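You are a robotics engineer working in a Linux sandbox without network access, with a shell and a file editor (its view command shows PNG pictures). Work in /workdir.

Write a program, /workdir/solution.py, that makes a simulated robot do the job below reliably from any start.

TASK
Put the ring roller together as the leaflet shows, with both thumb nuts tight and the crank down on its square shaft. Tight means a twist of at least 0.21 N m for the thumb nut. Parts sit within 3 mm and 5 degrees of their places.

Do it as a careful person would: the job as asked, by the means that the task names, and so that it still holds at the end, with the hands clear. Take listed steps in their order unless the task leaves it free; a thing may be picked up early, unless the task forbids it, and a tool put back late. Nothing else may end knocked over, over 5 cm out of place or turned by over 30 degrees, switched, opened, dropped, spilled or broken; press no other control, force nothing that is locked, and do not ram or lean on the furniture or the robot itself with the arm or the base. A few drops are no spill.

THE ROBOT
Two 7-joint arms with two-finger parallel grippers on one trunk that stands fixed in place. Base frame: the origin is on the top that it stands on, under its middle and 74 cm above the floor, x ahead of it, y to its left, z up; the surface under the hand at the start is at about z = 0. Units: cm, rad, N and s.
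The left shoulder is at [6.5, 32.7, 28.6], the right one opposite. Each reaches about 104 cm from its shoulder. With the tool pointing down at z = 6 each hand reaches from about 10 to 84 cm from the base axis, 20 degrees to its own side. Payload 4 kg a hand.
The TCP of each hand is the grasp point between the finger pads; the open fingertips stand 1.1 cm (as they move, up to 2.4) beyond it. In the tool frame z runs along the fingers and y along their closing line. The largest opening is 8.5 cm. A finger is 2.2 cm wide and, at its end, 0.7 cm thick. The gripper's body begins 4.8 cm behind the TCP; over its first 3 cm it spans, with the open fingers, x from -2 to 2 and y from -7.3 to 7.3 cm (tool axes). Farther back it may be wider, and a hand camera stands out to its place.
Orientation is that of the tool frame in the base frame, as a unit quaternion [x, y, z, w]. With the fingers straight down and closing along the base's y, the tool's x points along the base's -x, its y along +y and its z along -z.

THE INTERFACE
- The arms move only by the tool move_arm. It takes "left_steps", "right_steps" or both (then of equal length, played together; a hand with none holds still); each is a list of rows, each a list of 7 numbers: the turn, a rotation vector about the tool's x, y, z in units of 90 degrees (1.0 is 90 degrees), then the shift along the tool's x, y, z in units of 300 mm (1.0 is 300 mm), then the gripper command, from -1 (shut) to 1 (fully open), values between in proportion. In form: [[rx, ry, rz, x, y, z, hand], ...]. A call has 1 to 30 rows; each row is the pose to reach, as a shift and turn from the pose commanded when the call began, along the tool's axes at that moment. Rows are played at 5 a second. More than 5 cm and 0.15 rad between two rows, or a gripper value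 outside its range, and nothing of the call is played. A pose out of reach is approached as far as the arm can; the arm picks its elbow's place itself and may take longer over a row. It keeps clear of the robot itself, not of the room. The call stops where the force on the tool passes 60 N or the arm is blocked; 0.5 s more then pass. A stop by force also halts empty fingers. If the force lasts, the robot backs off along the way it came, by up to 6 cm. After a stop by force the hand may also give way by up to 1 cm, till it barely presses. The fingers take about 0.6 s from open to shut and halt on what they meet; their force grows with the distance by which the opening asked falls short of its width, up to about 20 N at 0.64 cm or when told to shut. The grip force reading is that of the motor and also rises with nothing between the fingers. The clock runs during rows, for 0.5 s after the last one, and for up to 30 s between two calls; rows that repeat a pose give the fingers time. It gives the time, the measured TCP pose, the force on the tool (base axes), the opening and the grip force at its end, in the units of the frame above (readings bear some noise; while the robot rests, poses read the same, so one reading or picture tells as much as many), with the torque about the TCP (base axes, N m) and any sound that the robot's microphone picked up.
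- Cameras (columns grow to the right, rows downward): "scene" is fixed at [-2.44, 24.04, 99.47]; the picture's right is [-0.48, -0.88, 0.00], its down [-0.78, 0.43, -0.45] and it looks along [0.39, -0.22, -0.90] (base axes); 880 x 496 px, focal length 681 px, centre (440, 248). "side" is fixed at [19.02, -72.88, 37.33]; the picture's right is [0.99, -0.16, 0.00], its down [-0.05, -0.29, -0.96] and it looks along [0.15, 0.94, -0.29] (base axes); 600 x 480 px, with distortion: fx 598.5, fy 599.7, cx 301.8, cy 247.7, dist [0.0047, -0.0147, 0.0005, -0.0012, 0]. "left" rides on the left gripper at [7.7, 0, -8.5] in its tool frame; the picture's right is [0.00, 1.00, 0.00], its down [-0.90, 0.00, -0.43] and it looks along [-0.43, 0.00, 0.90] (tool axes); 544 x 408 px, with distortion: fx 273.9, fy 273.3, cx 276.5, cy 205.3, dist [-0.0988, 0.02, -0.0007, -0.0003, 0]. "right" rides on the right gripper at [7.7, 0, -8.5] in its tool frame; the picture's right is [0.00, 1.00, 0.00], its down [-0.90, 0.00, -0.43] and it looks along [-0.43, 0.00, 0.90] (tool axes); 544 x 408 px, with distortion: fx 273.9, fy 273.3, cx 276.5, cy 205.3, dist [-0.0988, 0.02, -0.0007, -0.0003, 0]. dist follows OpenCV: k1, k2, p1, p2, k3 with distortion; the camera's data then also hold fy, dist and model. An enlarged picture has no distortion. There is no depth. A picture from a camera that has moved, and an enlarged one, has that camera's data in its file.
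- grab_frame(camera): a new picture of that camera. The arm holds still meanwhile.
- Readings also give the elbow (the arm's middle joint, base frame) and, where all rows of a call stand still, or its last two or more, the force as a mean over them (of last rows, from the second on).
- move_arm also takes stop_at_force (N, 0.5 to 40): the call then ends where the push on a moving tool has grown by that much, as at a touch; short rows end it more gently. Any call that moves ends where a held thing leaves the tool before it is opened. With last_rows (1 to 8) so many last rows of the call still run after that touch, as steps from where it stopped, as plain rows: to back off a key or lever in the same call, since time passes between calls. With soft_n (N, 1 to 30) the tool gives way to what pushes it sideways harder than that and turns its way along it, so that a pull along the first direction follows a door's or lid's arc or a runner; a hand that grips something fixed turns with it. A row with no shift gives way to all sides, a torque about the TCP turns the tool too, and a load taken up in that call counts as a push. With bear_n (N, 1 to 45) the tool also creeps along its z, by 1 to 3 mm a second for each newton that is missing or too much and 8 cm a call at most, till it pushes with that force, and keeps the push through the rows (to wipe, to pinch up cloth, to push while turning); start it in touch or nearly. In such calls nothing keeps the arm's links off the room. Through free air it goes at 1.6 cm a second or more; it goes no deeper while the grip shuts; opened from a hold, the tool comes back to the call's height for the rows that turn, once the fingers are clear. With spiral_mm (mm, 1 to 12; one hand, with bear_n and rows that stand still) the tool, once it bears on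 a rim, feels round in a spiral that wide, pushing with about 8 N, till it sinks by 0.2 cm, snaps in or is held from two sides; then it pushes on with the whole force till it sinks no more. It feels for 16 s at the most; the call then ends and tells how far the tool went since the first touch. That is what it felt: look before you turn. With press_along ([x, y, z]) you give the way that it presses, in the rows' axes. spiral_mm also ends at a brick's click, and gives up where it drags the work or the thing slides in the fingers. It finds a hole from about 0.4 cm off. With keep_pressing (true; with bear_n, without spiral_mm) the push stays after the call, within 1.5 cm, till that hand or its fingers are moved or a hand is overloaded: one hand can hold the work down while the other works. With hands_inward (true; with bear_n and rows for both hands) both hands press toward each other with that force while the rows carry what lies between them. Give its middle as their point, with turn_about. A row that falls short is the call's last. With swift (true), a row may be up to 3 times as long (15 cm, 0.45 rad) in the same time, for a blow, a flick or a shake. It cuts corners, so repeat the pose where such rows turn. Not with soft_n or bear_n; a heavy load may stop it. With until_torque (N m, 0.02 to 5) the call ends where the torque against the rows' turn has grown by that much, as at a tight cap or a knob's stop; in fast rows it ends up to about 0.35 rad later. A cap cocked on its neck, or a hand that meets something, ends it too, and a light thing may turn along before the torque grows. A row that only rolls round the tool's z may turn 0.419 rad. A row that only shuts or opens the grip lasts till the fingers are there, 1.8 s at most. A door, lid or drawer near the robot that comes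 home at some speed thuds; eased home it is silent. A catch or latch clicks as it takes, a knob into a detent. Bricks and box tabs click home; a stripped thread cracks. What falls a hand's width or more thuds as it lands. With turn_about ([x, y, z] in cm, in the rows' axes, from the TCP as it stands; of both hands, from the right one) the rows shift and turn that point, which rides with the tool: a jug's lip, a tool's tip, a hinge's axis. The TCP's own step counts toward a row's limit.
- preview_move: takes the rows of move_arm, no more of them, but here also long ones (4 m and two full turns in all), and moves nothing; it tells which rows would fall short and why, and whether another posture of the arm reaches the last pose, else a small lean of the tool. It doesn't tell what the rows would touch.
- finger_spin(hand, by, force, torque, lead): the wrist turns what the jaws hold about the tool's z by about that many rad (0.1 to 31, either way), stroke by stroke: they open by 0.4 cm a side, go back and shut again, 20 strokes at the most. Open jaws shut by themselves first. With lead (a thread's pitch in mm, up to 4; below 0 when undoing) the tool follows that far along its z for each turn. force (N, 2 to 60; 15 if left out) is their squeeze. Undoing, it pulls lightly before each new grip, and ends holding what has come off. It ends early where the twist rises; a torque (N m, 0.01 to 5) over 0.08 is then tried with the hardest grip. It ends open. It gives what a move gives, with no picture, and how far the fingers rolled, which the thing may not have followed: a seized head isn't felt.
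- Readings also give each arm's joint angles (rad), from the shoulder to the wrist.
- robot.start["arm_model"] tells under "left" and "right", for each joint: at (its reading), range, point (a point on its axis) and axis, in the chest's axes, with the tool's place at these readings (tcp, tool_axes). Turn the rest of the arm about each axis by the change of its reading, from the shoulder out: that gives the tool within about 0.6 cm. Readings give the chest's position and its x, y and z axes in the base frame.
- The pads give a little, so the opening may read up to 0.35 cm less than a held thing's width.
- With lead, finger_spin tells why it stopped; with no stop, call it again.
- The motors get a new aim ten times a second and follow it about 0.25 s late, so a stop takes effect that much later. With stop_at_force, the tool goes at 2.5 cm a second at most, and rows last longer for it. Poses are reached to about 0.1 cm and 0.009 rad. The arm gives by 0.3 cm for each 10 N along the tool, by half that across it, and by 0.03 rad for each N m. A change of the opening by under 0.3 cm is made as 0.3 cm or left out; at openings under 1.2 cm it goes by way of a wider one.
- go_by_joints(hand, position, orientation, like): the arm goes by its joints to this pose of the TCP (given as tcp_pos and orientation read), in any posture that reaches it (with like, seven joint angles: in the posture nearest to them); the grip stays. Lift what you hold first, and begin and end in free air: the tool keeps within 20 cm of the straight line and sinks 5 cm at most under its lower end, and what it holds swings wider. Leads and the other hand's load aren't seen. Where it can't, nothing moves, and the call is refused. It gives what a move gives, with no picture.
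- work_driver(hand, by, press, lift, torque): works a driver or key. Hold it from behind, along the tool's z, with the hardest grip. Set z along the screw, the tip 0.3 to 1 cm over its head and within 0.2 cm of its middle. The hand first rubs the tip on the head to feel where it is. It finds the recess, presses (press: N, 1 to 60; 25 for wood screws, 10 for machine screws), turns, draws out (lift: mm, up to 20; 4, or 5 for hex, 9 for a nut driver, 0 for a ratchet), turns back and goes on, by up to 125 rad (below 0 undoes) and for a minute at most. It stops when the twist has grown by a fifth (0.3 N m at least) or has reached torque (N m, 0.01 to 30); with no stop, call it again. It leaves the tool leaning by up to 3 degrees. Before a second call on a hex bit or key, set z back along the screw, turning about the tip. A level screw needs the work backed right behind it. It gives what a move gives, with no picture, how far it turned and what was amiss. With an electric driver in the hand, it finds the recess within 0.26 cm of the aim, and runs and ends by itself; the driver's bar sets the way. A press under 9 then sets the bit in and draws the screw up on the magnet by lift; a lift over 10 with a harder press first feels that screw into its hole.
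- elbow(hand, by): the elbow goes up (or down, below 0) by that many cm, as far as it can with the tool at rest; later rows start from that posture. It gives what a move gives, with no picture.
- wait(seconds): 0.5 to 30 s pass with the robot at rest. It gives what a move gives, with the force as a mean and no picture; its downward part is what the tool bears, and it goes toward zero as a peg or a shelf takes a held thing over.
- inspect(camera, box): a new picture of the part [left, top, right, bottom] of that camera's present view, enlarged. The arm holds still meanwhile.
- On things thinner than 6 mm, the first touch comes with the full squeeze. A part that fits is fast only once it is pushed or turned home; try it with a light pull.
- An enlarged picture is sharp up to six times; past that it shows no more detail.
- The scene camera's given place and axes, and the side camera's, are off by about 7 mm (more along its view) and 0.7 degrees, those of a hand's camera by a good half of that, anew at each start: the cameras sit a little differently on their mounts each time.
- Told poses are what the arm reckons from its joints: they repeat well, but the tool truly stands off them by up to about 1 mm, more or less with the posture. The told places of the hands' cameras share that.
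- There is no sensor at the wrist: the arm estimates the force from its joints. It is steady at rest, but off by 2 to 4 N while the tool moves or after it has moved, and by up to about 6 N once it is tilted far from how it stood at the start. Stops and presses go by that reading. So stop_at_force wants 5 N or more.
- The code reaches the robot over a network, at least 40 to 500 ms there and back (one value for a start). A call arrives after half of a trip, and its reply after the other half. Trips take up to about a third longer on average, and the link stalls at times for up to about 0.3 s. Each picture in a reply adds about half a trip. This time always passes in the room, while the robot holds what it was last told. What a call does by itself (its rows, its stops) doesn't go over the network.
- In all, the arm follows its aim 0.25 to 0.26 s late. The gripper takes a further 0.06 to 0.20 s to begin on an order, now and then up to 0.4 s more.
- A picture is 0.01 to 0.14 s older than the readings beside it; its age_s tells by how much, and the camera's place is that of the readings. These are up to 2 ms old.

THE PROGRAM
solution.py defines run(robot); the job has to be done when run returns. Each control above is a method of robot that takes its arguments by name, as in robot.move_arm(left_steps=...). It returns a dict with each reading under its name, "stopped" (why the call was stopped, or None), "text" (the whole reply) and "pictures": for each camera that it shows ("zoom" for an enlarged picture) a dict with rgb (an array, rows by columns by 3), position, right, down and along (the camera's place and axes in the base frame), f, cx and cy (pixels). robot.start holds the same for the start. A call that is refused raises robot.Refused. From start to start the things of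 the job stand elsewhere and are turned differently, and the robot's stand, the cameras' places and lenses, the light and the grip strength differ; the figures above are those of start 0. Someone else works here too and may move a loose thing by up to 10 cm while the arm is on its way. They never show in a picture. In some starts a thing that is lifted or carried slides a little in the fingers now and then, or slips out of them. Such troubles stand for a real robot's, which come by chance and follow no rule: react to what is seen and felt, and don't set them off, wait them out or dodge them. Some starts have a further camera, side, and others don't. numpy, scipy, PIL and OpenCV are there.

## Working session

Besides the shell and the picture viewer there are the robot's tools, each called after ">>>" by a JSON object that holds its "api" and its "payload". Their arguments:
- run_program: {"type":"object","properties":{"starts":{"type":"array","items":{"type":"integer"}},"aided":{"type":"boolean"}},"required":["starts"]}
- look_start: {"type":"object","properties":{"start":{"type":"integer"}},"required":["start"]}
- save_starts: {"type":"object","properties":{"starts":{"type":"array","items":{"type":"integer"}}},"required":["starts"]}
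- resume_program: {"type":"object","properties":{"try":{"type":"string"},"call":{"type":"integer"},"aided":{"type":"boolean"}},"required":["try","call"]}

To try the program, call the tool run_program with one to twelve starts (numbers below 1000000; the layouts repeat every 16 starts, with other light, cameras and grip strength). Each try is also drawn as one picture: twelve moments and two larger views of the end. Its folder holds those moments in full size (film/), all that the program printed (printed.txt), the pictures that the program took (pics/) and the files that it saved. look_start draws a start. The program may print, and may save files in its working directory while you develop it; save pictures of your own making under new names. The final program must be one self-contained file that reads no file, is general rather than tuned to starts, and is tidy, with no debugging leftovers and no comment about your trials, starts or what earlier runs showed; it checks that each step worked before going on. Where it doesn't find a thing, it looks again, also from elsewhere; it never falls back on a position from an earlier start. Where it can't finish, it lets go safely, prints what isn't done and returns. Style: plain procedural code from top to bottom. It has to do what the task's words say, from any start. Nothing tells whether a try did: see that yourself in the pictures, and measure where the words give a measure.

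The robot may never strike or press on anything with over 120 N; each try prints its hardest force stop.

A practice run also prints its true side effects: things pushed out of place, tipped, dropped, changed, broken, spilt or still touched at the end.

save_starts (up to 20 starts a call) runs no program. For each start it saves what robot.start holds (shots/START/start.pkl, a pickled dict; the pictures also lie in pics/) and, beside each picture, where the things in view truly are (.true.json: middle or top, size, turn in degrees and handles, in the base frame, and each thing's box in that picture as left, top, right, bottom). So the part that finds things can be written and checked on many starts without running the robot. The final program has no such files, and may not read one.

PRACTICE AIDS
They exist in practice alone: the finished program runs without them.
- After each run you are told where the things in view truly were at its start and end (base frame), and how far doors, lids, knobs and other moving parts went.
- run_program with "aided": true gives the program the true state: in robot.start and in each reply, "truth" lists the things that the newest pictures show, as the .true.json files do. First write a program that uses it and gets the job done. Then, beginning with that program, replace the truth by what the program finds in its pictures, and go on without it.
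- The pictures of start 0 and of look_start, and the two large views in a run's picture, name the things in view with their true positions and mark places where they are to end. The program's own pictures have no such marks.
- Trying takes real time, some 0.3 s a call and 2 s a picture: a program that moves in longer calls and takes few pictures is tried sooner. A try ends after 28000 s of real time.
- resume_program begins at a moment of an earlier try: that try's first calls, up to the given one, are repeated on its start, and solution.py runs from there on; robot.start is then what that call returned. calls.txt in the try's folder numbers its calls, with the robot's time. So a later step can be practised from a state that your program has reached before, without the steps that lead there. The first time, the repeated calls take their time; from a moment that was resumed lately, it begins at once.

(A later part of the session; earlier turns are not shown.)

```bash
cd /workdir && cat src/30_views.py src/40_fit.py
```

```text
# ---------------------------------------------------------------- pictures

def camera_place(picture):
    axes = Rotation.from_matrix(np.c_[picture["right"], picture["down"], picture["along"]]).as_matrix()
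    return pose(picture["position"], axes)


def lens_of(picture):
    return dict(f=picture["f"], centre=np.array([picture["cx"], picture["cy"]]), size=picture["rgb"].shape[1::-1])


def project(view, points):
    local = (points - view["place"][:3, 3]) @ view["place"][:3, :3]
    return view["centre"] + view["f"] * local[..., :2] / np.maximum(local[..., 2:], 0.5)


def depth(view, points):
    return (points - view["place"][:3, 3]) @ view["place"][:3, 2]


def on_level(view, pixel, height):
    """The point at this height that the pixel shows."""
    eye, ray = view["place"][:3, 3], view["place"][:3, :3] @ np.r_[(pixel - view["centre"]) / view["f"], 1]
    return eye + ray * (height - eye[2]) / min(ray[2], -0.05)


def pick_pixels(image, pixels, outside=0):
    columns, rows = np.floor(pixels).astype(int).T
    inside = (columns >= 0) & (columns < image.shape[1]) & (rows >= 0) & (rows < image.shape[0])
    return np.where(inside, image[rows * inside, columns * inside], outside).T


def fill_hull(image, pixels, value):
    hull = cv2.convexHull((np.clip(pixels - 0.5, -20000, 20000) * 16).astype(np.int32))
    cv2.fillConvexPoly(image, hull, value, cv2.LINE_8, 4)


def grown(image, radius):
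    size = 2 * round(radius) + 1
    return cv2.dilate(image, cv2.getStructuringElement(cv2.MORPH_ELLIPSE, (size, size)))


def painted(view, shape, place):
    """The thing drawn as this view would show it: one more than the number of the paint, or 0 beside it."""
    labels = np.zeros(view["size"][::-1], np.uint8)
    eye = carried(inv(place), view["place"][:3, 3])
    for piece in sorted(shape["solids"], key=lambda piece: norm(piece["middle"] - eye) + 3 * piece["radius"])[::-1]:
        corners = carried(place, piece["corners"])
        if depth(view, corners).max() > 1:
            fill_hull(labels, project(view, corners), PAINTS.index(piece["paint"]) + 1)
    for corners, side in shape["holes"]:
        if side * (eye[2] - corners[0, 2]) > 0:
            fill_hull(labels, project(view, carried(place, corners)), len(PAINTS))
    return labels


def paint_maps(colour):
    """How well each pixel matches each paint, from its colour against that of the table."""
    redder, greener, lighter = np.moveaxis(colour, 2, 0)
    warmer = 0.45 * redder + 0.89 * greener
    green = ramp(0.4 * np.minimum(greener, 0) - redder, 0.08, 0.24)
    red = ramp(redder - 0.6 * np.maximum(greener, 0), 0.2, 0.5)
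    rich, gold = ramp(greener, 0.28, 0.5), ramp(greener - 4 * redder, -0.15, 0.15)
    grey, black = ramp(-warmer, 0.04, 0.11), ramp(-lighter, 0.9, 1.3) * ramp(warmer, 0.08, -0.02)
    steel = grey * ramp(lighter, -1.3, -0.9) * (1 - green)
    dark = np.maximum(grey * ramp(-lighter, -0.1, 0.4), black) * (1 - green)
    return dict(green=green, red=red, yellow=rich * gold * (1 - green), bronze=rich * (1 - gold) * (1 - red),
                wood=ramp(warmer, 0.07, 0.15) * ramp(redder, 0.04, 0.1) * (1 - rich) * (1 - red),
                steel=steel, dark=dark, grey=np.maximum(steel, dark))


def make_view(world, camera, picture):
    """A picture with its camera's true place, its paints, and masks of what the robot hides in it."""
    rgb = cv2.GaussianBlur(picture["rgb"].astype(np.float32), (0, 0), 0.8)
    told = camera_place(picture)
    view = dict(lens_of(picture), told=told, place=told @ world["mount_error"][camera], fingers=[],
                blind=np.zeros(rgb.shape[:2], np.uint8), tones=np.dstack([-2 * np.diff(rgb, axis=2), rgb.mean(2)]))
    for *middle, radius in robot_balls(world, camera):
        if depth(view, np.array(middle)) > radius:
            ball = middle + radius * np.vstack([ring(1, 0, sides=8)[:, order] for order in ([0, 1, 2], [2, 0, 1], [1, 2, 0])])
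            fill_hull(view["blind"], project(view, ball), 1)
    view["covered"] = view["blind"].copy()
    if camera in HANDS:
        width = opening(world, camera)
        fingers = model([block("dark", *box, 9) for box in finger_boxes(width) + body_boxes(width)[:2]])
        view["fingers"] = [dict(shape=fingers, place=tool_place(world, camera))]
        view["covered"] |= grown(painted(view, fingers, tool_place(world, camera)), view["f"] / 50).astype(bool)
    logs = np.log(rgb + 4)
    colour = np.dstack([-np.diff(logs, axis=2), logs.mean(2)])
    if camera not in world["table_colour"]:
        table = project(view, np.array(list(product(range(12, 50), range(-55, 56), [0]))))
        columns, rows = table[pick_pixels(view["covered"], table, 1) == 0].astype(int).T
        world["table_colour"][camera] = np.median(colour[rows, columns] if len(rows) > 200 else np.vstack(colour), axis=0)
    view["paints"] = paint_maps(colour - world["table_colour"][camera])
    return view


def look(world, camera, target=None, radius=None):
    """A new view from this camera: all it sees, or an enlarged one of the ball round the target."""
    carrier = tool_place(world, camera) if camera in HANDS else pose()
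    lens = dict(world["lens"][camera], place=carrier @ world["mount"][camera] @ world["mount_error"][camera])
    size = np.array(lens["size"])
    low, high = np.zeros(2), size
    if target is not None:
        share = np.clip(2 * radius * lens["f"] / max(depth(lens, target), 1) / size[1], 0.17, 1)
        low = np.clip(project(lens, target) - share * size / 2, 0, (1 - share) * size)
        high = low + share * size
    reply = world["robot"].inspect(camera=camera, box=[int(value) for value in (*low, *high)])
    return make_view(world, camera, reply["pictures"]["zoom"])


# ---------------------------------------------------------------- laying a model over a picture

FINE = (("edge", 0.25), ("edge", 0.17), ("edge", 0.11), ("edge", 0.07), ("edge", 0.04))
ROUGH = (("paint", 1.2), ("paint", 0.9), ("paint", 0.6), ("paint", 0.4)) + FINE[1:]
ON_LEVEL = (0.006, 0.006, 0.3, 2, 2, 0.03)
ANY_WAY = (0.3, 0.3, 0.3, 2, 2, 1.5)


def hidden(shape, points, eye):
    """Which points the shape hides from the eye, all in the shape's frame."""
    result = np.zeros(len(points), bool)
    rays = eye - points
    for piece in shape["solids"]:
        near = norm(np.cross(piece["middle"] - points, rays), axis=1) < piece["radius"] * norm(rays, axis=1)
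        normals, offsets = piece["planes"][:, :3].T, piece["planes"][:, 3]
        slopes = rays[near] @ normals
        crossings = -(points[near] @ normals + offsets + 0.015) / np.where(np.abs(slopes) < 1e-9, 1e-9, slopes)
        result[near] |= np.where(slopes < 0, crossings, 0).max(1) < np.where(slopes >= 0, crossings, 1).min(1)
    return result


def visible_marks(view, shape, place, others):
    """The points on a thing's edges that this view would show, and their share of those on its near side."""
    eye = carried(inv(place), view["place"][:3, 3])
    marks = shape["marks"]
    sight = unit(eye - marks[:, :3])
    first, second = (sight * marks[:, 6:9]).sum(1), (sight * marks[:, 9:12]).sum(1)
    outline = (first > 0) != (second > 0)
    hole = shape["paints"] == PAINTS.index("hole")
    crease = (np.minimum(first, second) > 0.1) & (((marks[:, 6:9] * marks[:, 9:12]).sum(1) < 0.87) | hole)
    chosen = np.flatnonzero(outline | crease)
    chosen = chosen[~hidden(shape, marks[chosen, :3], eye)]
    whole = marks[chosen, 12].sum()
    points = carried(place, marks[chosen, :3])
    shown = (pick_pixels(view["blind"], project(view, points), 1) == 0) & (depth(view, points) > 1)
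    for other in view["fingers"] + others:
        back = inv(other["place"])
        shown[shown] = ~hidden(other["shape"], carried(back, points[shown]), carried(back, view["place"][:3, 3]))
    chosen, points = chosen[shown], points[shown]
    pixels = project(view, points)
    along = project(view, points + 0.01 * marks[chosen, 3:6] @ place[:3, :3].T) - pixels
    outward = project(view, points + 0.01 * (marks[chosen, 6:9] + marks[chosen, 9:12]) @ place[:3, :3].T) - pixels
    normals = unit(along[:, ::-1] * (1, -1))
    normals *= np.where((normals * outward).sum(1, keepdims=True) < 0, -1, 1)
    scale = view["f"] / max(depth(view, carried(place, shape["middle"])), 1)
    return dict(points=points, pixels=pixels, normals=normals, scale=scale, paints=shape["paints"][chosen],
                lengths=marks[chosen, 12] * norm(along, axis=1) * 100 / scale, outline=outline[chosen],
                hole=hole[chosen], share=marks[chosen, 12].sum() / max(whole, 1e-6))


def across(image, marks, steps, aside=0.0):
    """The image's values along each mark's normal."""
    normals = marks["normals"]
    pixels = (marks["pixels"] + aside * normals[:, ::-1] * (1, -1))[:, None] + steps[:, None] * normals[:, None]
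    return cv2.remap(image, (pixels - 0.5).astype(np.float32), None, cv2.INTER_LINEAR, borderMode=cv2.BORDER_REPLICATE)


def edge_offsets(view, marks, reach):
    """How many pixels beside each mark the picture has its edge, and how clear that edge is."""
    steps = np.arange(-int(2.5 * reach) - 2, int(2.5 * reach) + 3)
    tones = np.mean([across(view["tones"], marks, steps, aside) for aside in (-1.5, 0, 1.5)], axis=0)
    slope = norm(np.gradient(tones, axis=1), axis=2) / (tones[..., 2].mean(1, keepdims=True) + 20)
    before, at, after = slope[:, :-2], slope[:, 1:-1], slope[:, 2:]
    clear = ((at >= before) & (at > after)) * at ** 2 / (at ** 2 + 0.03 ** 2)
    best = np.arange(len(at)), (clear * np.exp(-0.5 * (steps[1:-1] / reach) ** 2)).argmax(1)
    between = 0.5 * (before[best] - after[best]) / (before[best] - 2 * at[best] + after[best] - 1e-9)
    return steps[1:-1][best[1]] + np.clip(between, -0.5, 0.5), clear[best]


def paint_offsets(view, marks, reach, labels, unknown):
    """How many pixels of its paint the picture has too many at each mark of the outline."""
    steps = np.linspace(-reach, reach, 21)
    drawn = across(labels.astype(np.float32), marks, steps)
    known = (across(unknown, marks, steps) == 0) & (drawn % 1 == 0)
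    offsets = np.zeros(len(drawn))
    for paint in set(marks["paints"][marks["outline"]]):
        seen = across(view["paints"][PAINTS[paint]], marks, steps)
        excess = (seen - (drawn == paint + 1)) * known * np.isin(drawn, (0, paint + 1))
        offsets[marks["paints"] == paint] = excess.sum(1)[marks["paints"] == paint] * reach / 10
    return offsets, (marks["outline"] & (drawn[:, 13] != marks["paints"] + 1)) * known.mean(1)


def in_line(view, shape, place, others):
    """Those of the others that may overlap the thing in this view."""
    def cone(shape, place):
        ray = carried(place, shape["middle"]) - view["place"][:3, 3]
        return unit(ray), np.arcsin(min((shape["radius"] + 1) / norm(ray), 1))

    ray, half = cone(shape, place)
    cones = [cone(other["shape"], other["place"]) for other in others]
    return [other for other, (its_ray, its_half) in zip(others, cones) if ray @ its_ray > np.cos(half + its_half)]


def unknown_pixels(view, others, shape):
    """Where the robot or another thing could hide this shape or pass for it; the plate's green cannot."""
    unknown = view["covered"].copy()
    for other in others:
        labels = painted(view, other["shape"], other["place"])
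        unknown |= labels > (other["shape"] is SHAPES["plate"] and shape is not SHAPES["plate"])
    return unknown


def fit(view, shape, place, spread, stages, others=(), axes=np.eye(3)):
    """The place near the given one at which the model matches the view best.

    The spread says how far it may turn about, and shift along, each of the axes.
    """
    start, others = place, in_line(view, shape, place, others)
    to_axes = np.kron(np.eye(2), axes.T) / np.array(spread)[:, None]
    stiffness = to_axes.T @ to_axes
    unknown = unknown_pixels(view, others, shape) if stages[0][0] == "paint" else None
    for cue, reach in stages:
        marks = visible_marks(view, shape, place, others)
        if len(marks["points"]) < 10:
            break
        reach = max(max(reach, shape["blur"]) * marks["scale"], 1.2)
        if cue == "paint":
            offsets, weights = paint_offsets(view, marks, reach, painted(view, shape, place), unknown)
        else:
            offsets, weights = edge_offsets(view, marks, reach)
        middle = carried(place, shape["middle"])
        shifts = np.stack([((project(view, marks["points"] + 0.01 * axis) - marks["pixels"]) * marks["normals"]).sum(1)
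                           for axis in np.eye(3)], axis=1) * 100
        slopes = np.c_[np.cross(marks["points"] - middle, shifts), shifts]
        gone = np.r_[untwist(place @ inv(start))[:3], middle - carried(start, shape["middle"])]
        step = np.zeros(6)
        for _ in range(4):
            trust = 2 * weights * marks["lengths"] / (reach ** 2 + 3 * (offsets - slopes @ step) ** 2)
            step = np.linalg.solve(slopes.T @ (trust[:, None] * slopes) + stiffness,
                                   slopes.T @ (trust * offsets) - stiffness @ gone)
        place = pose(middle) @ twist(step) @ pose(-middle) @ place
    return place


def paint_match(view, shape, place, others):
    """How much more of the thing's main paint there is inside its outline than just outside."""
    labels = painted(view, shape, place)
    left, top, width, height = cv2.boundingRect(labels)
    if not width:
        return 0.0
    area = np.s_[max(top - 9, 0):top + height + 9, max(left - 9, 0):left + width + 9]
    labels, known = labels[area], unknown_pixels(view, others, shape)[area] == 0
    main = np.bincount(labels.ravel(), minlength=len(PAINTS) + 1)[1:-1].argmax()
    paint = view["paints"][PAINTS[main]][area]
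    margin = min(0.5 * view["f"] / max(depth(view, place[:3, 3]), 1), 9)
    inside, beside = (labels == main + 1) & known, (grown(labels, margin) > 0) & (labels == 0) & known
    return max(paint[inside].sum() / (inside.sum() + 1) - paint[beside].sum() / (beside.sum() + 1), 0)


def edge_match(view, shape, place, others):
    """How well the model's edges lie on the picture's (0 to 1), and how much of the thing is in sight."""
    marks = visible_marks(view, shape, place, others)
    if len(marks["points"]) < 10:
        return 0.0, 0.0
    reach = max(shape["blur"] * marks["scale"], 0.8)
    offsets, clear = edge_offsets(view, marks, reach)
    weights = marks["lengths"] * (0.3 + 0.7 * marks["outline"] + 1.7 * marks["hole"])
    return np.average(np.sqrt(clear) * np.exp(-0.5 * (offsets / reach) ** 2), weights=weights), marks["share"]


def sighting(view, name, place, others):
    """What is kept about a thing: where it is, how well that matches the view, and how closely it was seen."""
    shape = SHAPES[name]
    others = in_line(view, shape, place, others)
    edges, share = edge_match(view, shape, place, others)
    return dict(kind=name, shape=shape, place=place, share=share, seated=False,
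                quality=edges * paint_match(view, shape, place, others) ** 0.3,
                scale=view["f"] / max(depth(view, place[:3, 3]), 1))


def measure(view, name, place, spread, stages, others, axes=np.eye(3)):
    """A sighting of the thing near this place, in whichever of its look-alike turns fits best."""
    shape, spins = SHAPES[name], KINDS[name]["spins"]
    others = in_line(view, shape, place, others)
    if len(spins) > 1:
        rough = fit(view, shape, place, spread, stages[:-2], others, axes)
        place = max((rough @ turn("z", spin) for spin in spins), key=lambda spun: edge_match(view, shape, spun, others)[0])
        stages = stages[-4:]
    return sighting(view, name, fit(view, shape, place, spread, stages, others, axes), others)
```

```bash
cd /workdir && cat src/50_find.py src/60_motion.py
```

```text
# ---------------------------------------------------------------- finding things

FOUND = 0.5
SMALL_PAINTS = ("red", "yellow", "wood", "bronze", "grey")


def window(view, low, size, shrink):
    """The camera that shows this part of the view, shrunk."""
    return dict(place=view["place"], f=view["f"] * shrink, centre=(view["centre"] - low) * shrink,
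                size=tuple(np.maximum(np.round(size * shrink), 1).astype(int).tolist()))


def guesses(view, kind, stances, box, unknown, level):
    """The likeliest place of such a thing at a patch of its paint, with a score, for each way it may lie."""
    shape = kind["shape"]
    middle = on_level(view, box[:2] + box[2:] / 2, level + 1.5)
    scale = view["f"] / depth(view, middle)
    reach = int(1.25 * shape["radius"] * scale + 0.7 * scale)
    shrink = min(1, 22 / reach + 1.2 / scale)
    low = box[:2] - reach
    area = window(view, low, box[2:] + 2 * reach, shrink)
    warp = np.c_[np.eye(2) * shrink, (0.5 - low) * shrink - 0.5]
    doubt = cv2.warpAffine(unknown.astype(np.float32), warp, area["size"], borderValue=1)
    paints = {piece["paint"] for piece in shape["solids"]}
    seen = {paint: cv2.warpAffine(view["paints"][paint], warp, area["size"]) * (1 - doubt)
            for paint in paints | {kind["paint"]}}
    found = []
    for stance, period in stances:
        for degrees in np.arange(0, period, 10 if shape["radius"] > 5 else 20):
            place = pose((*middle[:2], level)) @ turn("z", degrees) @ stance
            centre = carried(place, shape["middle"])
            labels = painted(window(view, project(view, centre) - reach, np.full(2, 2 * reach), shrink), shape, place)
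            beside = ((grown(labels, max(0.6 * scale * shrink, 1)) > 0) & (labels == 0)).astype(np.float32)
            score = -0.8 * cv2.matchTemplate(seen[kind["paint"]], beside, cv2.TM_CCORR) / (beside.sum() + 1)
            for paint in sorted(paints):
                inside = (labels == PAINTS.index(paint) + 1).astype(np.float32)
                score += (cv2.matchTemplate(seen[paint] + 0.4 * doubt, inside, cv2.TM_CCORR)
                          / (np.count_nonzero(labels % len(PAINTS)) + 1))
            _, best, _, corner = cv2.minMaxLoc(score)
            there = on_level(view, low + reach + np.array(corner) / shrink, centre[2])
            found.append((best, pose(there - centre) @ place))
    return found


def grounded(name, place, reach):
    """The place, lowered or raised onto the table if the thing is no more than this far above it."""
    gap = carried(place, SHAPES[name]["corners"])[:, 2].min()
    return raised(place, -gap) if gap < reach else place


def settle(view, name, place, others):
    """A sighting of such a thing near this place: lying as guessed or, if that fits better, any other way."""
    if name == "plate":
        return measure(view, name, place, (0.015, 0.015, 0.3, 2, 2, 1), ROUGH, others)
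    if tilt(place) < 8:
        place = pose(place[:3, 3]) @ turn("z", heading(place))
    level = measure(view, name, grounded(name, place, 0.8), ON_LEVEL, ROUGH, others)
    level["place"] = grounded(name, level["place"], 0.2)
    if name != "crank" and (name not in PARTS or not 0.2 < level["quality"] < 0.7):
        return level
    askew = measure(view, name, place, ANY_WAY, ROUGH, others)
    askew["place"] = grounded(name, askew["place"], 0)
    return askew if askew["quality"] > level["quality"] + 0.07 * (name != "crank") else level


def patches(view, paint, others):
    """Boxes (left, top, width, height) round the patches of this paint on the bench that no thing explains."""
    shape = min((kind["shape"] for kind in KINDS.values() if kind["paint"] == paint), key=lambda shape: shape["radius"])
    mask = (view["paints"][paint] > 0.5) & (grown(unknown_pixels(view, others, shape), 3) == 0)
    mask = cv2.morphologyEx(mask.astype(np.uint8), cv2.MORPH_OPEN, np.ones((3, 3), np.uint8))
    found = []
    for stats in cv2.connectedComponentsWithStats(mask)[2][1:]:
        point = on_level(view, stats[:2] + stats[2:4] / 2, 1.5)
        area = stats[4] * (depth(view, point) / view["f"]) ** 2 / shape["radius"] ** 2
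        if 0.2 < area < 7 and -10 < point[0] < 70 and abs(point[1]) < 80:
            found.append((area, stats[:4]))
    return [box for _, box in sorted(found, key=lambda patch: -patch[0])]


def explain(view, paint, box, others):
    """The best sighting of a thing of this paint at a patch, trying the usual stances before the others."""
    kinds = [kind for kind in KINDS.values() if kind["paint"] == paint]
    unknown = unknown_pixels(view, others, kinds[0]["shape"])
    point = on_level(view, box[:2] + box[2:] / 2, 3)
    level = PLATE_TOP * any(other["kind"] == "plate" and (np.abs(carried(inv(other["place"]), point)[:2]) < (7, 11)).all()
                            for other in others)
    best = dict(quality=0)
    for usual in (True, False):
        found = []
        for kind in kinds:
            split = 4 if kind["name"] == "crank" else 1
            stances = kind["stances"][:split] if usual else kind["stances"][split:]
            found += [(score, kind["name"], place) for score, place in guesses(view, kind, stances, box, unknown, level)]
        tried = []
        for score, name, place in sorted(found, key=lambda guess: -guess[0]):
            if score < max(0.3, max(guess[0] for guess in found) - 0.25) or len(tried) == 4 or best["quality"] > 0.8:
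                break
            if all(name != other or norm(untwist(inv(earlier) @ place)[:3]) > 0.6 for other, earlier in tried):
                tried.append((name, place))
                best = max(best, settle(view, name, place, others), key=lambda seen: seen["quality"])
        if best["quality"] > 0.66:
            break
    return best


def search(view, paints, known):
    """Sightings of things at the patches of these paints that no known thing explains."""
    found = []
    for paint in paints:
        tried = []
        while len(tried) < 6:
            boxes = [box for box in patches(view, paint, known + found)
                     if all(np.abs(box - earlier).max() > 4 for earlier in tried)]
            if not boxes:
                break
            tried.append(boxes[0])
            seen = explain(view, paint, boxes[0], known + found)
            if seen["quality"] > FOUND and seen["share"] > 0.4:
                found.append(seen)
    return found


def find_leaflet(views):
    """The leaflet, by its three rows of three green pictures on pale paper, or None."""
    green = [(y + dy, up + du) for y, up in product((-13.3, 0, 13.3), (3.3, 11.6, 21.7))
             for dy, du in ((-3, 0), (3, 0.3), (-1.5, -1), (1, -0.7))]
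    paper = list(product((-20, -6.7, 6.7, 20), (3, 8, 12, 17, 22))) + list(product((-13.3, 0, 13.3), (0.4, 18, 26)))
    points = np.array([(up * np.sin(LEAFLET_LEAN), y, up * np.cos(LEAFLET_LEAN) + 0.3) for y, up in green + paper])
    maps = []
    for view in views:
        lean = cv2.GaussianBlur(view["paints"]["green"], (0, 0), view["f"] / 150)
        pale = view["paints"]["steel"] * (1 - view["paints"]["dark"])
        maps.append([(image * (view["covered"] == 0)).astype(np.float32) for image in (lean - 0.2, 0.5 * pale - lean)])
    best, spans = np.array([25.0, 0, 0]), np.array([60.0, 70, 180])
    for steps in ((2.5, 2.5, 10), (0.7, 0.7, 2.5), (0.25, 0.25, 0.8)):
        xs, ys, angles = (np.arange(-span, span + step / 2, step) + at for at, span, step in zip(best, spans, steps))
        shifts = np.array(list(product(xs, ys, [0])))
        scores = np.zeros((len(angles), len(shifts)))
        for (row, degrees), (view, images) in product(enumerate(angles), zip(views, maps)):
            pixels = project(view, shifts[:, None] + carried(turn("z", degrees), points))
            scores[row] += pick_pixels(images[0], pixels[:, :len(green)]).sum(1)
            scores[row] += pick_pixels(images[1], pixels[:, len(green):]).sum(1)
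        row, column = np.unravel_index(scores.argmax(), scores.shape)
        best, spans = np.r_[shifts[column, :2], angles[row]], 1.5 * np.array(steps)
    return dict(kind="leaflet", shape=SHAPES["leaflet"], place=pose((*best[:2], 0)) @ turn("z", best[2]), seated=True,
                quality=scores.max())


# ---------------------------------------------------------------- moving the arms

DOWN = turn("y", 180)
MAP_CORNER, MAP_CELL, MAP_SIZE = np.array([-40.0, -110.0]), 0.2, (700, 1100)


def joints(world, hand, places):
    """The joint angles that reach these tool places with the elbow up, the third joint at zero left out."""
    places = np.reshape(places, (-1, 4, 4))
    wrist = places[:, :3, 3] - WRIST * places[:, :3, 2] - world["shoulder"][hand]
    span = norm(wrist, axis=1)
    swing = np.arctan2(wrist[:, 1], wrist[:, 0])
    elbow = np.arccos(np.clip((span ** 2 - UPPER_ARM ** 2 - FOREARM ** 2) / (2 * UPPER_ARM * FOREARM), -1, 1))
    lean = np.arccos(wrist[:, 2] / span) - np.arctan2(FOREARM * np.sin(elbow), UPPER_ARM + FOREARM * np.cos(elbow))
    rest = Rotation.from_euler("ZY", np.c_[swing, lean + elbow]).inv().as_matrix() @ places[:, :3, :3] * (-1, -1, 1)
    side = np.where(rest[:, 0, 2] >= 0, 1, -1)
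    return np.c_[swing, lean, elbow, np.arctan2(side * rest[:, 1, 2], side * rest[:, 0, 2]),
                 side * np.arccos(np.clip(rest[:, 2, 2], -1, 1)), np.arctan2(side * rest[:, 2, 1], -side * rest[:, 2, 0])]


def tool_axes(angles):
    forearm = Rotation.from_euler("ZY", np.c_[angles[:, 0], angles[:, 1] + angles[:, 2]])
    return (forearm * Rotation.from_euler("ZYZ", angles[:, 3:] + (0, 0, np.pi))).as_matrix()


def strain(world, hand, places):
    """A cost that grows as the arm nears its joints' limits at these tool places, and is infinite at them."""
    swing, _, elbow, twisted, bend, roll = np.abs(joints(world, hand, places)).T
    nearness = np.c_[ramp(swing, 1.6, 2.4), ramp(elbow, 2.2, 2.48), ramp(-elbow, -0.8, -0.3), ramp(bend, 1.6, 1.98),
                     ramp(roll, 1.7, 2.8)]
    return np.where(nearness.max(1) < 1, 2 * (nearness ** 2).sum(1) + 0.4 * twisted, np.inf)


def feet(world):
    """Where the two arms and the mast stand on the table."""
    return [shoulder[:2] for shoulder in world["shoulder"].values()] + [np.zeros(2)]


def height_map(things, margins, columns=()):
    """Maps of how high the things, the wall and the robot's columns stand, each widened by one of the margins."""
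    pieces = [carried(thing["place"], piece["corners"]) for thing in things for piece in thing["shape"]["solids"]]
    pieces += [ring(COLUMN, 45, *at) for at in columns]
    for thing in things:
        if thing["kind"] == "leaflet":
            square = pose(carried(thing["place"], (25, 0, 0))) @ turn("z", 90 * round(heading(thing["place"]) / 90))
            pieces.append(carried(square, list(product((0, 40), (-150, 150), [50]))))
    heights = np.zeros(MAP_SIZE[::-1], np.float32)
    for corners in sorted(pieces, key=lambda corners: corners[:, 2].max()):
        fill_hull(heights, (corners[:, :2] - MAP_CORNER) / MAP_CELL, corners[:, 2].max())
    return [grown(heights, margin / MAP_CELL) for margin in margins]


def sunk(heights, place, points):
    """How far the deepest of these points lies under the height map when carried to this place."""
    points = carried(place, points)
    return (pick_pixels(heights, (points[:, :2] - MAP_CORNER) / MAP_CELL) - points[:, 2]).max()


def rows_between(start, path, step):
    """The path as evenly spaced places that are near enough together to be rows."""
    places = [start] + list(path)
    legs = [untwist(inv(a) @ b) for a, b in zip(places, places[1:])]
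    times = np.cumsum([0] + [max(norm(leg[:3]) / 0.135, norm(leg[3:]) / step, 1e-6) for leg in legs])
    rows = []
    for time in np.linspace(0, times[-1], int(np.ceil(times[-1])) + 1)[1:]:
        k = min(np.searchsorted(times, time, "right"), len(legs)) - 1
        rows.append(places[k] @ twist(legs[k] * (time - times[k]) / (times[k + 1] - times[k])))
    return rows


def steps(world, hand, places):
    back = inv(tool_place(world, hand))
    return [[*(untwist(back @ place) / np.repeat([np.pi / 2, 30], 3)).tolist(), world["grip"][hand]] for place in places]


def set_grip(world, hand, width):
    world["grip"][hand] = float(np.clip(2 * width / OPEN - 1, -1, 1))


def move(world, hand, path, step=4.5, **options):
    """Takes the tool along the path; False if it was stopped, fell short or lost what it held."""
    rows = rows_between(tool_place(world, hand), path, step)
    while rows:
        now, rows = rows[:22], rows[22:]
        world["reading"] = world["robot"].move_arm(**{hand + "_steps": steps(world, hand, now)}, **options)
        error = untwist(inv(now[-1]) @ tool_place(world, hand))
        if world["reading"]["stopped"] or norm(error[:3]) > 0.06 or norm(error[3:]) > 0.8:
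            return False
    return True


def grip(world, hand, width):
    set_grip(world, hand, width)
    move(world, hand, [tool_place(world, hand)])


def eased(needs, slope):
    """The least values along a path that meet the needs and change no faster than the slope."""
    apart = np.abs(np.subtract.outer(np.arange(len(needs)), np.arange(len(needs))))
    return np.maximum((needs - slope * np.maximum(apart - 2, 0)).max(1), 0)


def route(world, hand, start, goal, points):
    """A path of tool places that winds the wrist the short way and takes these tool points clear of everything."""
    angles = joints(world, hand, [start, goal])
    wrists = np.array([carried(place, (0, 0, -WRIST)) for place in (start, goal)]) - world["shoulder"][hand]
    count = int(max(norm(wrists[1] - wrists[0]), norm(goal[:3, 3] - start[:3, 3]), 12 * np.abs(np.diff(angles, axis=0)).max()) / 1.5) + 2
    line = np.linspace(*wrists, count)
    line[:, :2] *= np.maximum(min(32, *norm(wrists[:, :2], axis=1)) / norm(line[:, :2], axis=1, keepdims=True), 1)
    path = [pose(wrist + world["shoulder"][hand], axes) @ pose((0, 0, WRIST))
            for wrist, axes in zip(line, tool_axes(np.linspace(*angles, count)))]
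    for foot in feet(world):
        away = unit(np.array([carried(place, (0, 0, -8))[:2] for place in path]) - foot)
        gaps = [(carried(place, points)[:, :2] - foot) @ np.c_[way, way[::-1] * (1, -1)] for place, way in zip(path, away)]
        needs = np.array([(COLUMN + 3 - gap[np.abs(gap[:, 1]) < COLUMN + 1, 0]).max(initial=0) for gap in gaps])
        needs = np.minimum(needs, 1.5 * np.minimum(np.arange(count), np.arange(count)[::-1]))
        path = [pose((*(way * push), 0)) @ place for place, way, push in zip(path, away, eased(needs, 1))]
    path = [start] + path + [goal]
    heights, = height_map(world["things"], [1.0])
    needs = np.array([min(sunk(np.maximum(heights, 1.5), place, points) + 2.5, 35) for place in path])
    return [raised(place, lift) for place, lift in zip(path, eased(needs, 1.5))] + [goal]


def tool_points(world, hand):
    held = world["held"]
    if held and held["hand"] == hand:
        return np.vstack([hand_points(held["width"]), carried(inv(held["grasp"]), held["shape"]["marks"][:, :3])])
    return np.vstack([hand_points(OPEN), box_points(finger_boxes(3.0), 1.0) + (0, 0, 1)])


def travel(world, hand, goal):
    """Takes the tool over the things to a place in free air, the other arm having made way."""
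    other = HANDS[hand == "left"]
    if world["parked"][other] is False:
        park(world, other)
    world["parked"][hand] = False
    return fly(world, hand, goal)


def fly(world, hand, goal):
    return move(world, hand, route(world, hand, tool_place(world, hand), goal, tool_points(world, hand)))


def parking_place(world, hand):
    side = np.sign(world["shoulder"][hand][1])
    return pose((world["shoulder"][hand] + (14, 31 * side, 4))) @ turn("z", 180 + 65 * side) @ DOWN


def park(world, hand):
    world["parked"][hand] = fly(world, hand, parking_place(world, hand))
```

```bash
cd /workdir && cat src/70_survey.py src/80_plan.py
```

```text
# ---------------------------------------------------------------- looking round

def middle_of(thing):
    return carried(thing["place"], thing["shape"]["middle"])


def without(things, *left_out):
    return [thing for thing in things if not any(thing is other for other in left_out)]


def loose(world, name):
    return [thing for thing in world["things"] if thing["kind"] == name and not thing["seated"]]


def notice(world, view, target=None):
    """Brings what is known up to date with a view: measures things anew, forgets those gone, adds new ones."""
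    for thing in [thing for thing in world["things"] if thing["kind"] in KINDS and not thing["seated"]]:
        others = without(world["things"], thing)
        before = sighting(view, thing["kind"], thing["place"], others)
        if before["share"] < 0.5:
            continue
        there = paint_match(view, thing["shape"], thing["place"], in_line(view, thing["shape"], thing["place"], others)) > 0.35
        sharper = before["scale"] * before["share"] > 1.2 * thing["scale"] * thing["share"]
        if thing is not target and there and not sharper:
            continue
        seen = settle(view, thing["kind"], thing["place"], others)
        if seen["quality"] > (0.58 if thing is target else FOUND):
            thing.update(seen)
        elif before["share"] > 0.7 or thing is target:
            world["things"] = others
    world["things"] += search(view, SMALL_PAINTS, world["things"])


def scan(world, camera, paints):
    """Looks at all this camera sees, and then closely at each patch of these paints that nothing explains."""
    whole = look(world, camera)
    world["things"] = [thing for thing in world["things"] if thing["seated"] or thing["kind"] not in PARTS
                       or sighting(whole, thing["kind"], thing["place"], without(world["things"], thing))["share"] < 0.7
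                       or paint_match(whole, thing["shape"], thing["place"], without(world["things"], thing)) > 0.15]
    looked = []
    for paint in paints:
        for _ in range(7):
            if not any(missing(world, name) for name, kind in KINDS.items() if kind["paint"] == paint):
                break
            points = [on_level(whole, box[:2] + box[2:] / 2, 1.5) for box in patches(whole, paint, world["things"])]
            points = [point for point in points if all(norm(point - earlier) > 4 for earlier in looked)]
            if not points:
                break
            looked.append(min(points, key=lambda point: norm(point - world["plate"][:3, 3])))
            notice(world, look(world, camera, looked[-1], 11))


def missing(world, name):
    sure = [thing for thing in world["things"] if thing["kind"] == name and (thing["seated"] or thing["quality"] > 0.56)]
    return len(sure) < KINDS[name]["count"]


def viewpoints(world, hand, target, distance):
    """Costs and tool places, free of all things, from which the hand's camera looks down on the target."""
    places = []
    for degrees, lean in product(range(0, 360, 15), (0, 20, -20)):
        tool = turn("z", degrees) @ DOWN @ turn("y", lean)
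        camera = tool @ world["mount"][hand]
        places.append(pose(target - carried(camera, (0, -0.15 * distance, distance))) @ tool)
    heights, = height_map(world["things"], [3.0], feet(world))
    costs = strain(world, hand, places) + np.array([tilt(place @ DOWN) / 15 for place in places])
    return [(cost, place) for cost, place in zip(costs, places) if cost < np.inf and sunk(heights, place, hand_points(OPEN)) < -3]


def effort(world, hand, places):
    """A cost for getting this hand to these places from where the arms are."""
    change = np.abs(joints(world, hand, places) - joints(world, hand, tool_place(world, hand)))
    return 0.2 * change.max(1) + 0.1 * change[:, 0] + 0.5 * world["parked"][hand]


def look_from_above(world, target, distance):
    """Takes the handier camera over the target; returns its hand, or None."""
    options = [(cost + effort(world, hand, place)[0], hand, place)
               for hand in HANDS for cost, place in viewpoints(world, hand, target, distance)]
    if not options:
        return None
    _, hand, place = min(options, key=lambda option: option[0])
    set_grip(world, hand, OPEN)
    travel(world, hand, place)
    return hand


SEARCH_POINTS = tuple(np.array([x, y, 0.0]) for x, y in ((18, 0), (20, 50), (42, 35), (42, -35), (20, -50), (10, 16), (10, -16),
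                                                        (45, 0), (40, 62), (40, -62)))


def survey(world, names):
    """Looks for the things of these kinds, from the mast and then with the hands, until all are known."""
    for point in (None,) + SEARCH_POINTS:
        paints = [paint for paint in SMALL_PAINTS if any(KINDS[name]["paint"] == paint and missing(world, name) for name in names)]
        if not paints:
            return
        if point is None:
            for hand in HANDS:
                if not world["parked"][hand]:
                    park(world, hand)
            scan(world, "scene", SMALL_PAINTS)
        else:
            hand = look_from_above(world, point, 42)
            if hand:
                scan(world, hand, paints)


def find_bench(world):
    """Finds the leaflet and, roughly, the base plate."""
    views = [look(world, "scene")]
    for point in SEARCH_POINTS:
        world["things"] = [find_leaflet(views)]
        plates = search(views[-1], ["green"], world["things"])
        if plates:
            plate = max(plates, key=lambda plate: plate["quality"])
            world["things"].append(dict(plate, seated=True))
            world["plate"] = pose((*plate["place"][:2, 3], 0)) @ turn("z", heading(plate["place"]))
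            return True
        hand = look_from_above(world, point, 48)
        views += [look(world, hand)] if hand else []
    return False


def plate_in(world, view, spread, stages):
    others = [thing for thing in world["things"] if thing["kind"] != "plate"]
    return measure(view, "plate", world["plate"], spread, stages, others)


def calibrate(world):
    """Measures the plate from two sides with each hand, and so its place and how each camera really sits."""
    shots = []
    for hand in sorted(HANDS, key=lambda hand: -norm(world["shoulder"][hand] - world["plate"][:3, 3])):
        options = viewpoints(world, hand, world["plate"][:3, 3], 33)
        pairs = [(first_cost + second_cost + effort(world, hand, first)[0] + 2 * first[:3, 0] @ second[:3, 0], first, second)
                 for (first_cost, first), (second_cost, second) in product(options, options)]
        for place in min(pairs, key=lambda pair: pair[0])[1:] if pairs else ():
            travel(world, hand, place)
            view = look(world, hand, world["plate"][:3, 3], 13.5)
            plate = plate_in(world, view, (0.02, 0.02, 0.1, 2, 2, 0.6), (("paint", 2.5), ("paint", 2.0)) + ROUGH)
            if plate["quality"] > FOUND:
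                shots.append((hand, view["told"], inv(view["place"]) @ plate["place"]))

    def unpack(values):
        return pose((*values[:2], 0)) @ turn("z", values[2]), dict(zip(HANDS, (twist(values[3:9]), twist(values[9:]))))

    def misfit(values):
        plate, errors = unpack(values)
        gaps = [untwist(inv(plate) @ told @ errors[hand] @ seen) / np.repeat([0.002, 0.04], 3) for hand, told, seen in shots]
        return np.concatenate(gaps + [values[3:] / np.tile(np.repeat([0.008, 0.4], 3), 2)])

    if len(shots) < 2:
        return False
    start = np.r_[world["plate"][:2, 3], heading(world["plate"]), np.zeros(12)]
    world["plate"], errors = unpack(least_squares(misfit, start).x)
    world["mount_error"].update(errors)
    for hand in HANDS:
        if not world["parked"][hand]:
            park(world, hand)
    view = look(world, "scene", world["plate"][:3, 3], 15)
    plate = plate_in(world, view, (0.008, 0.008, 0.02, 2, 2, 1.5), (("paint", 2.5), ("paint", 2.0)) + ROUGH)
    shift = world["plate"] @ inv(plate["place"]) if plate["quality"] > FOUND else pose()
    world["mount_error"]["scene"] = inv(view["told"]) @ shift @ view["told"]
    leaflet, plate = world["things"]
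    leaflet["place"], plate["place"] = shift @ leaflet["place"], world["plate"]
    return True


def wake(robot):
    """What is known at the start."""
    start = robot.start
    world = dict(robot=robot, reading=start, things=[], held=None, balked=[], parked=dict.fromkeys(HANDS, False),
                 grip=dict.fromkeys(HANDS, 1.0), lens={}, mount={}, mount_error={}, table_colour={})
    chest = pose(start["chest position"], np.transpose(start["chest axes"]))
    world["shoulder"] = {hand: carried(chest, (*start["arm_model"][hand]["point"][0][:2], 0)) for hand in HANDS}
    for camera, picture in start["pictures"].items():
        carrier = tool_place(world, camera) if camera in HANDS else pose()
        world["lens"][camera], world["mount_error"][camera] = lens_of(picture), pose()
        world["mount"][camera] = inv(carrier) @ camera_place(picture)
    return world


def clear_view(world):
    """Lifts both hands above all things and swings them out to the sides."""
    for hand in HANDS:
        tool = tool_place(world, hand)
        move(world, hand, [raised(tool, max(33 - tool[2, 3], 0.1))])
        park(world, hand)


# ---------------------------------------------------------------- choosing a grasp

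ALL_ROUND = tuple(range(0, 360, 15))
HOVER = pose((0, 0, -7))
LETTING_GO = 0.9
ROOMS = (dict(margin=1.2, slack=2.0, cost=0.0), dict(margin=0.6, slack=1.4, cost=0.7), dict(margin=0.2, slack=0.9, cost=2.0))


def grips(point, width, reach, yaws, pitches, cost=0.0, roll=0):
    """Grasps with the pads' middle line on this point of a part and the fingertips that far beyond it."""
    tip = pose((0, 0, reach - fingertip(width)))
    return [dict(tool=pose(point) @ turn("x", roll) @ turn("z", yaw) @ DOWN @ turn("y", pitch) @ tip, width=width, cost=cost)
            for yaw, pitch in product(yaws, pitches)]


def upper_side(thing):
    """For a round part that lies on its side, the direction about its axis that points up; else None."""
    up = thing["place"][2, :3]
    return np.degrees(np.arctan2(up[1], up[0])) if thing["kind"] in ROUND_PARTS and abs(up[2]) < 0.95 else None


def grasps_for(thing):
    """The ways of holding a part: the tool's place in the part's frame, the width held, and a cost."""
    name, side = thing["kind"], upper_side(thing)
    if name == "bridge":
        return (grips((3, 0, 0.5), 3.2, 0.35, (0, 180), [0]) + grips((4.2, 0, 0.5), 3.2, 0.35, (0, 180), [0], 2)
                + grips((3.6, 0, 0.7), 3.2, 0.15, (0, 180), (-20, 20), 2)
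                + [grasp for y in (-3, 3) for grasp in grips((0, y, 0.5), 3.0, 0.35, (90, 270), [0], 4)])
    if name == "crank":
        return ([grasp for x, reach in product((3, 4, 5, 6, 7), (1.2, 0.7, 0.4))
                 for grasp in grips((x, 0, 2.8), 1.75, reach, (0, 180), range(-30, 31, 15), abs(x - 4.5) / 2 + 1.2 - reach)]
                + [grasp for x, roll in product((3, 4.5, 6), (-90, 90))
                   for grasp in grips((x, 0, 2.8), 0.76, 0.7, (0, 180), (-20, 0, 20), 1 + abs(x - 4.5) / 2, roll)]
                + grips((10.05, 0, 6), 2.28, 0.3, (90, 270), (-60, -45, -30, 30, 45, 60), 5))
    if side is not None:
        yaws, pitches = (side, side + 180), range(-135, 136, 15)
    else:
        yaws, pitches = ALL_ROUND, (-15, 0, 15, 30, 45) if tilt(thing["place"]) < 90 else (-150, -135, 180)
    width, holds = dict(bush=(2.0, [(2.1, 1.3, 0), (2.1, 0.35, 2)]), roller=(5.0, [(1.5, 1.3, 0), (1.5, 0.8, 0.5)]),
                        drive=(5.0, [(3.3, 1.3, 0), (3.3, 0.7, 0.3)]), nut=(3.0, [(0.95, 0.75, 0), (1.1, 0.25, 1)]))[name]
    return [grasp for height, reach, cost in holds for grasp in grips((0, 0, height), width, reach, yaws, pitches, cost)]


def touches(shape, points, margin):
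    return any(((points @ piece["planes"][:, :3].T + piece["planes"][:, 3]).max(1) < margin).any() for piece in shape["solids"])


def room_maps(world, things):
    return height_map(things, [room["margin"] for room in ROOMS], feet(world))


def room_at(maps, place, width, widest):
    """A cost for how little room the hand has at this place, and the opening that it has room for."""
    for heights, room in zip(maps, ROOMS):
        opened = min(width + min(room["slack"], widest), OPEN)
        if all(sunk(heights, place, hand_points(each)) < -0.08 for each in (opened, width)):
            return room["cost"], opened
    return np.inf, None


def hardship(world, hand, places):
    """A cost for having the tool at and over these places: strain, lean, and likeness to places it has failed to reach."""
    costs = np.max([strain(world, hand, each) for each in (places, places @ HOVER, raised(places, 9))], axis=0)
    lean = np.degrees(np.arccos(np.clip(-places[:, 2, 2], -1, 1)))
    costs += lean / 22 + 5 * ramp(lean, 50, 80)
    for failed in (place for which, place in world["balked"] if which == hand):
        costs += 15 * ramp(-norm((places - failed)[:, :3] * (2, 2, 2, 0.1), axis=(1, 2)), -2.5, 0)
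    return costs


def best_plan(world, thing, grasps, goals, hands=HANDS):
    """The cheapest hand, grasp and goal for taking a part to one of the goals (cost, place), or None."""
    tools = np.array([grasp["tool"] for grasp in grasps]).reshape(-1, 4, 4)
    starts, ends = thing["place"] @ tools, np.array([place for _, place in goals]).reshape(1, -1, 4, 4) @ tools[:, None]
    rows, columns = np.nonzero((starts[:, 2, 2, None] < 0.2) & (ends[..., 2, 2] < 0.2))
    if not len(rows):
        return None
    ends, costs = ends[rows, columns], []
    for hand in hands:
        taking = hardship(world, hand, starts) + effort(world, hand, starts) + [grasp["cost"] for grasp in grasps]
        carrying = 0.3 * np.abs(joints(world, hand, ends) - joints(world, hand, starts)[rows]).max(1)
        costs.append(taking[rows] + carrying + hardship(world, hand, ends) + np.array([cost for cost, _ in goals])[columns])
    costs, maps = np.array(costs), room_maps(world, without(world["things"], thing))
    best, least, rooms = None, np.inf, {}
    for side, k in zip(*np.unravel_index(np.argsort(costs, axis=None), costs.shape)):
        if costs[side, k] >= least:
            break
        row, grasp = rows[k], grasps[rows[k]]
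        if row not in rooms:
            rooms[row] = (0, OPEN) if thing is world["held"] else room_at(maps, starts[row], grasp["width"], OPEN)
            if rooms[row][1] and touches(thing["shape"], carried(grasp["tool"], hand_points(rooms[row][1])), 0.3):
                rooms[row] = (0 if thing is world["held"] else np.inf), None
        cost = costs[side, k] + rooms[row][0]
        if cost < least:
            cost += room_at(maps, ends[k], grasp["width"], LETTING_GO)[0]
        if cost < least:
            least = cost
            best = dict(cost=cost, hand=hands[side], grasp=grasp["tool"], width=grasp["width"], opening=rooms[row][1],
                        goal=goals[columns[k]][1])
    return best


def stretch(world, hand, spots):
    """A cost for spots too near this hand's shoulder, or too far from it, for the tool to stand upright there."""
    distance = norm(spots - world["shoulder"][hand][:2], axis=-1)
    return 8 * (ramp(-distance, -31, -24) + ramp(distance, 62, 72))


def free_goals(world, thing):
    """Goals for setting a part down, upright if it can be, on bare table among the other things."""
    name = thing["kind"]
    heights, = height_map(without(world["things"], thing), [thing["shape"]["radius"] + 2.5], feet(world))
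    bounds = ConvexHull([middle_of(other)[:2] for other in world["things"] if other["kind"] != "leaflet"]
                        + list(carried(world["plate"], ring(21, 0))[:, :2])).equations
    spots = np.array(list(product(range(14, 54, 2), range(-60, 61, 2))))
    spots = spots[((spots @ bounds[:, :2].T + bounds[:, 2]).max(1) < 2) & (pick_pixels(heights, (spots - MAP_CORNER) / MAP_CELL) == 0)]
    space = np.min([norm(spots - foot, axis=1) for foot in feet(world)], axis=0)
    onward = np.min([stretch(world, hand, spots) + stretch(world, hand, carried(world["plate"], (-3, 0, 0))[:2]) for hand in HANDS], axis=0)
    costs = norm(spots - middle_of(thing)[:2], axis=1) / 25 + onward + 3 * ramp(-space, -20, -10) + 3 * ramp(spots[:, 0], 42, 56)
    stances = [stance @ turn("z", -(upper_side(thing) or 0)) for stance, _ in KINDS[name]["stances"]]
    stances = [(tilt(stance) / 12, stance) for stance in stances[:1] + (stances[2:4] if name == "crank" else stances[1:2])]
    if thing is world["held"]:
        stances.append((25, resting(name, pose(rotation=thing["place"][:3, :3]))))
    goals = []
    while len(spots) and len(goals) < 48 * len(stances):
        spot = spots[costs.argmin()]
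        goals += [(costs.min() + cost, pose((*spot, 0)) @ turn("z", yaw) @ stance)
                  for yaw, (cost, stance) in product(ALL_ROUND[::2], stances)]
        far = norm(spots - spot, axis=1) > 10
        spots, costs = spots[far], costs[far]
    return goals


def covers(thing, shape, place):
    """Whether a thing stands over any of this shape at this place."""
    heights, = height_map([thing], [0.2])
    return sunk(heights, place, shape["marks"][:, :3]) > 0.3
```

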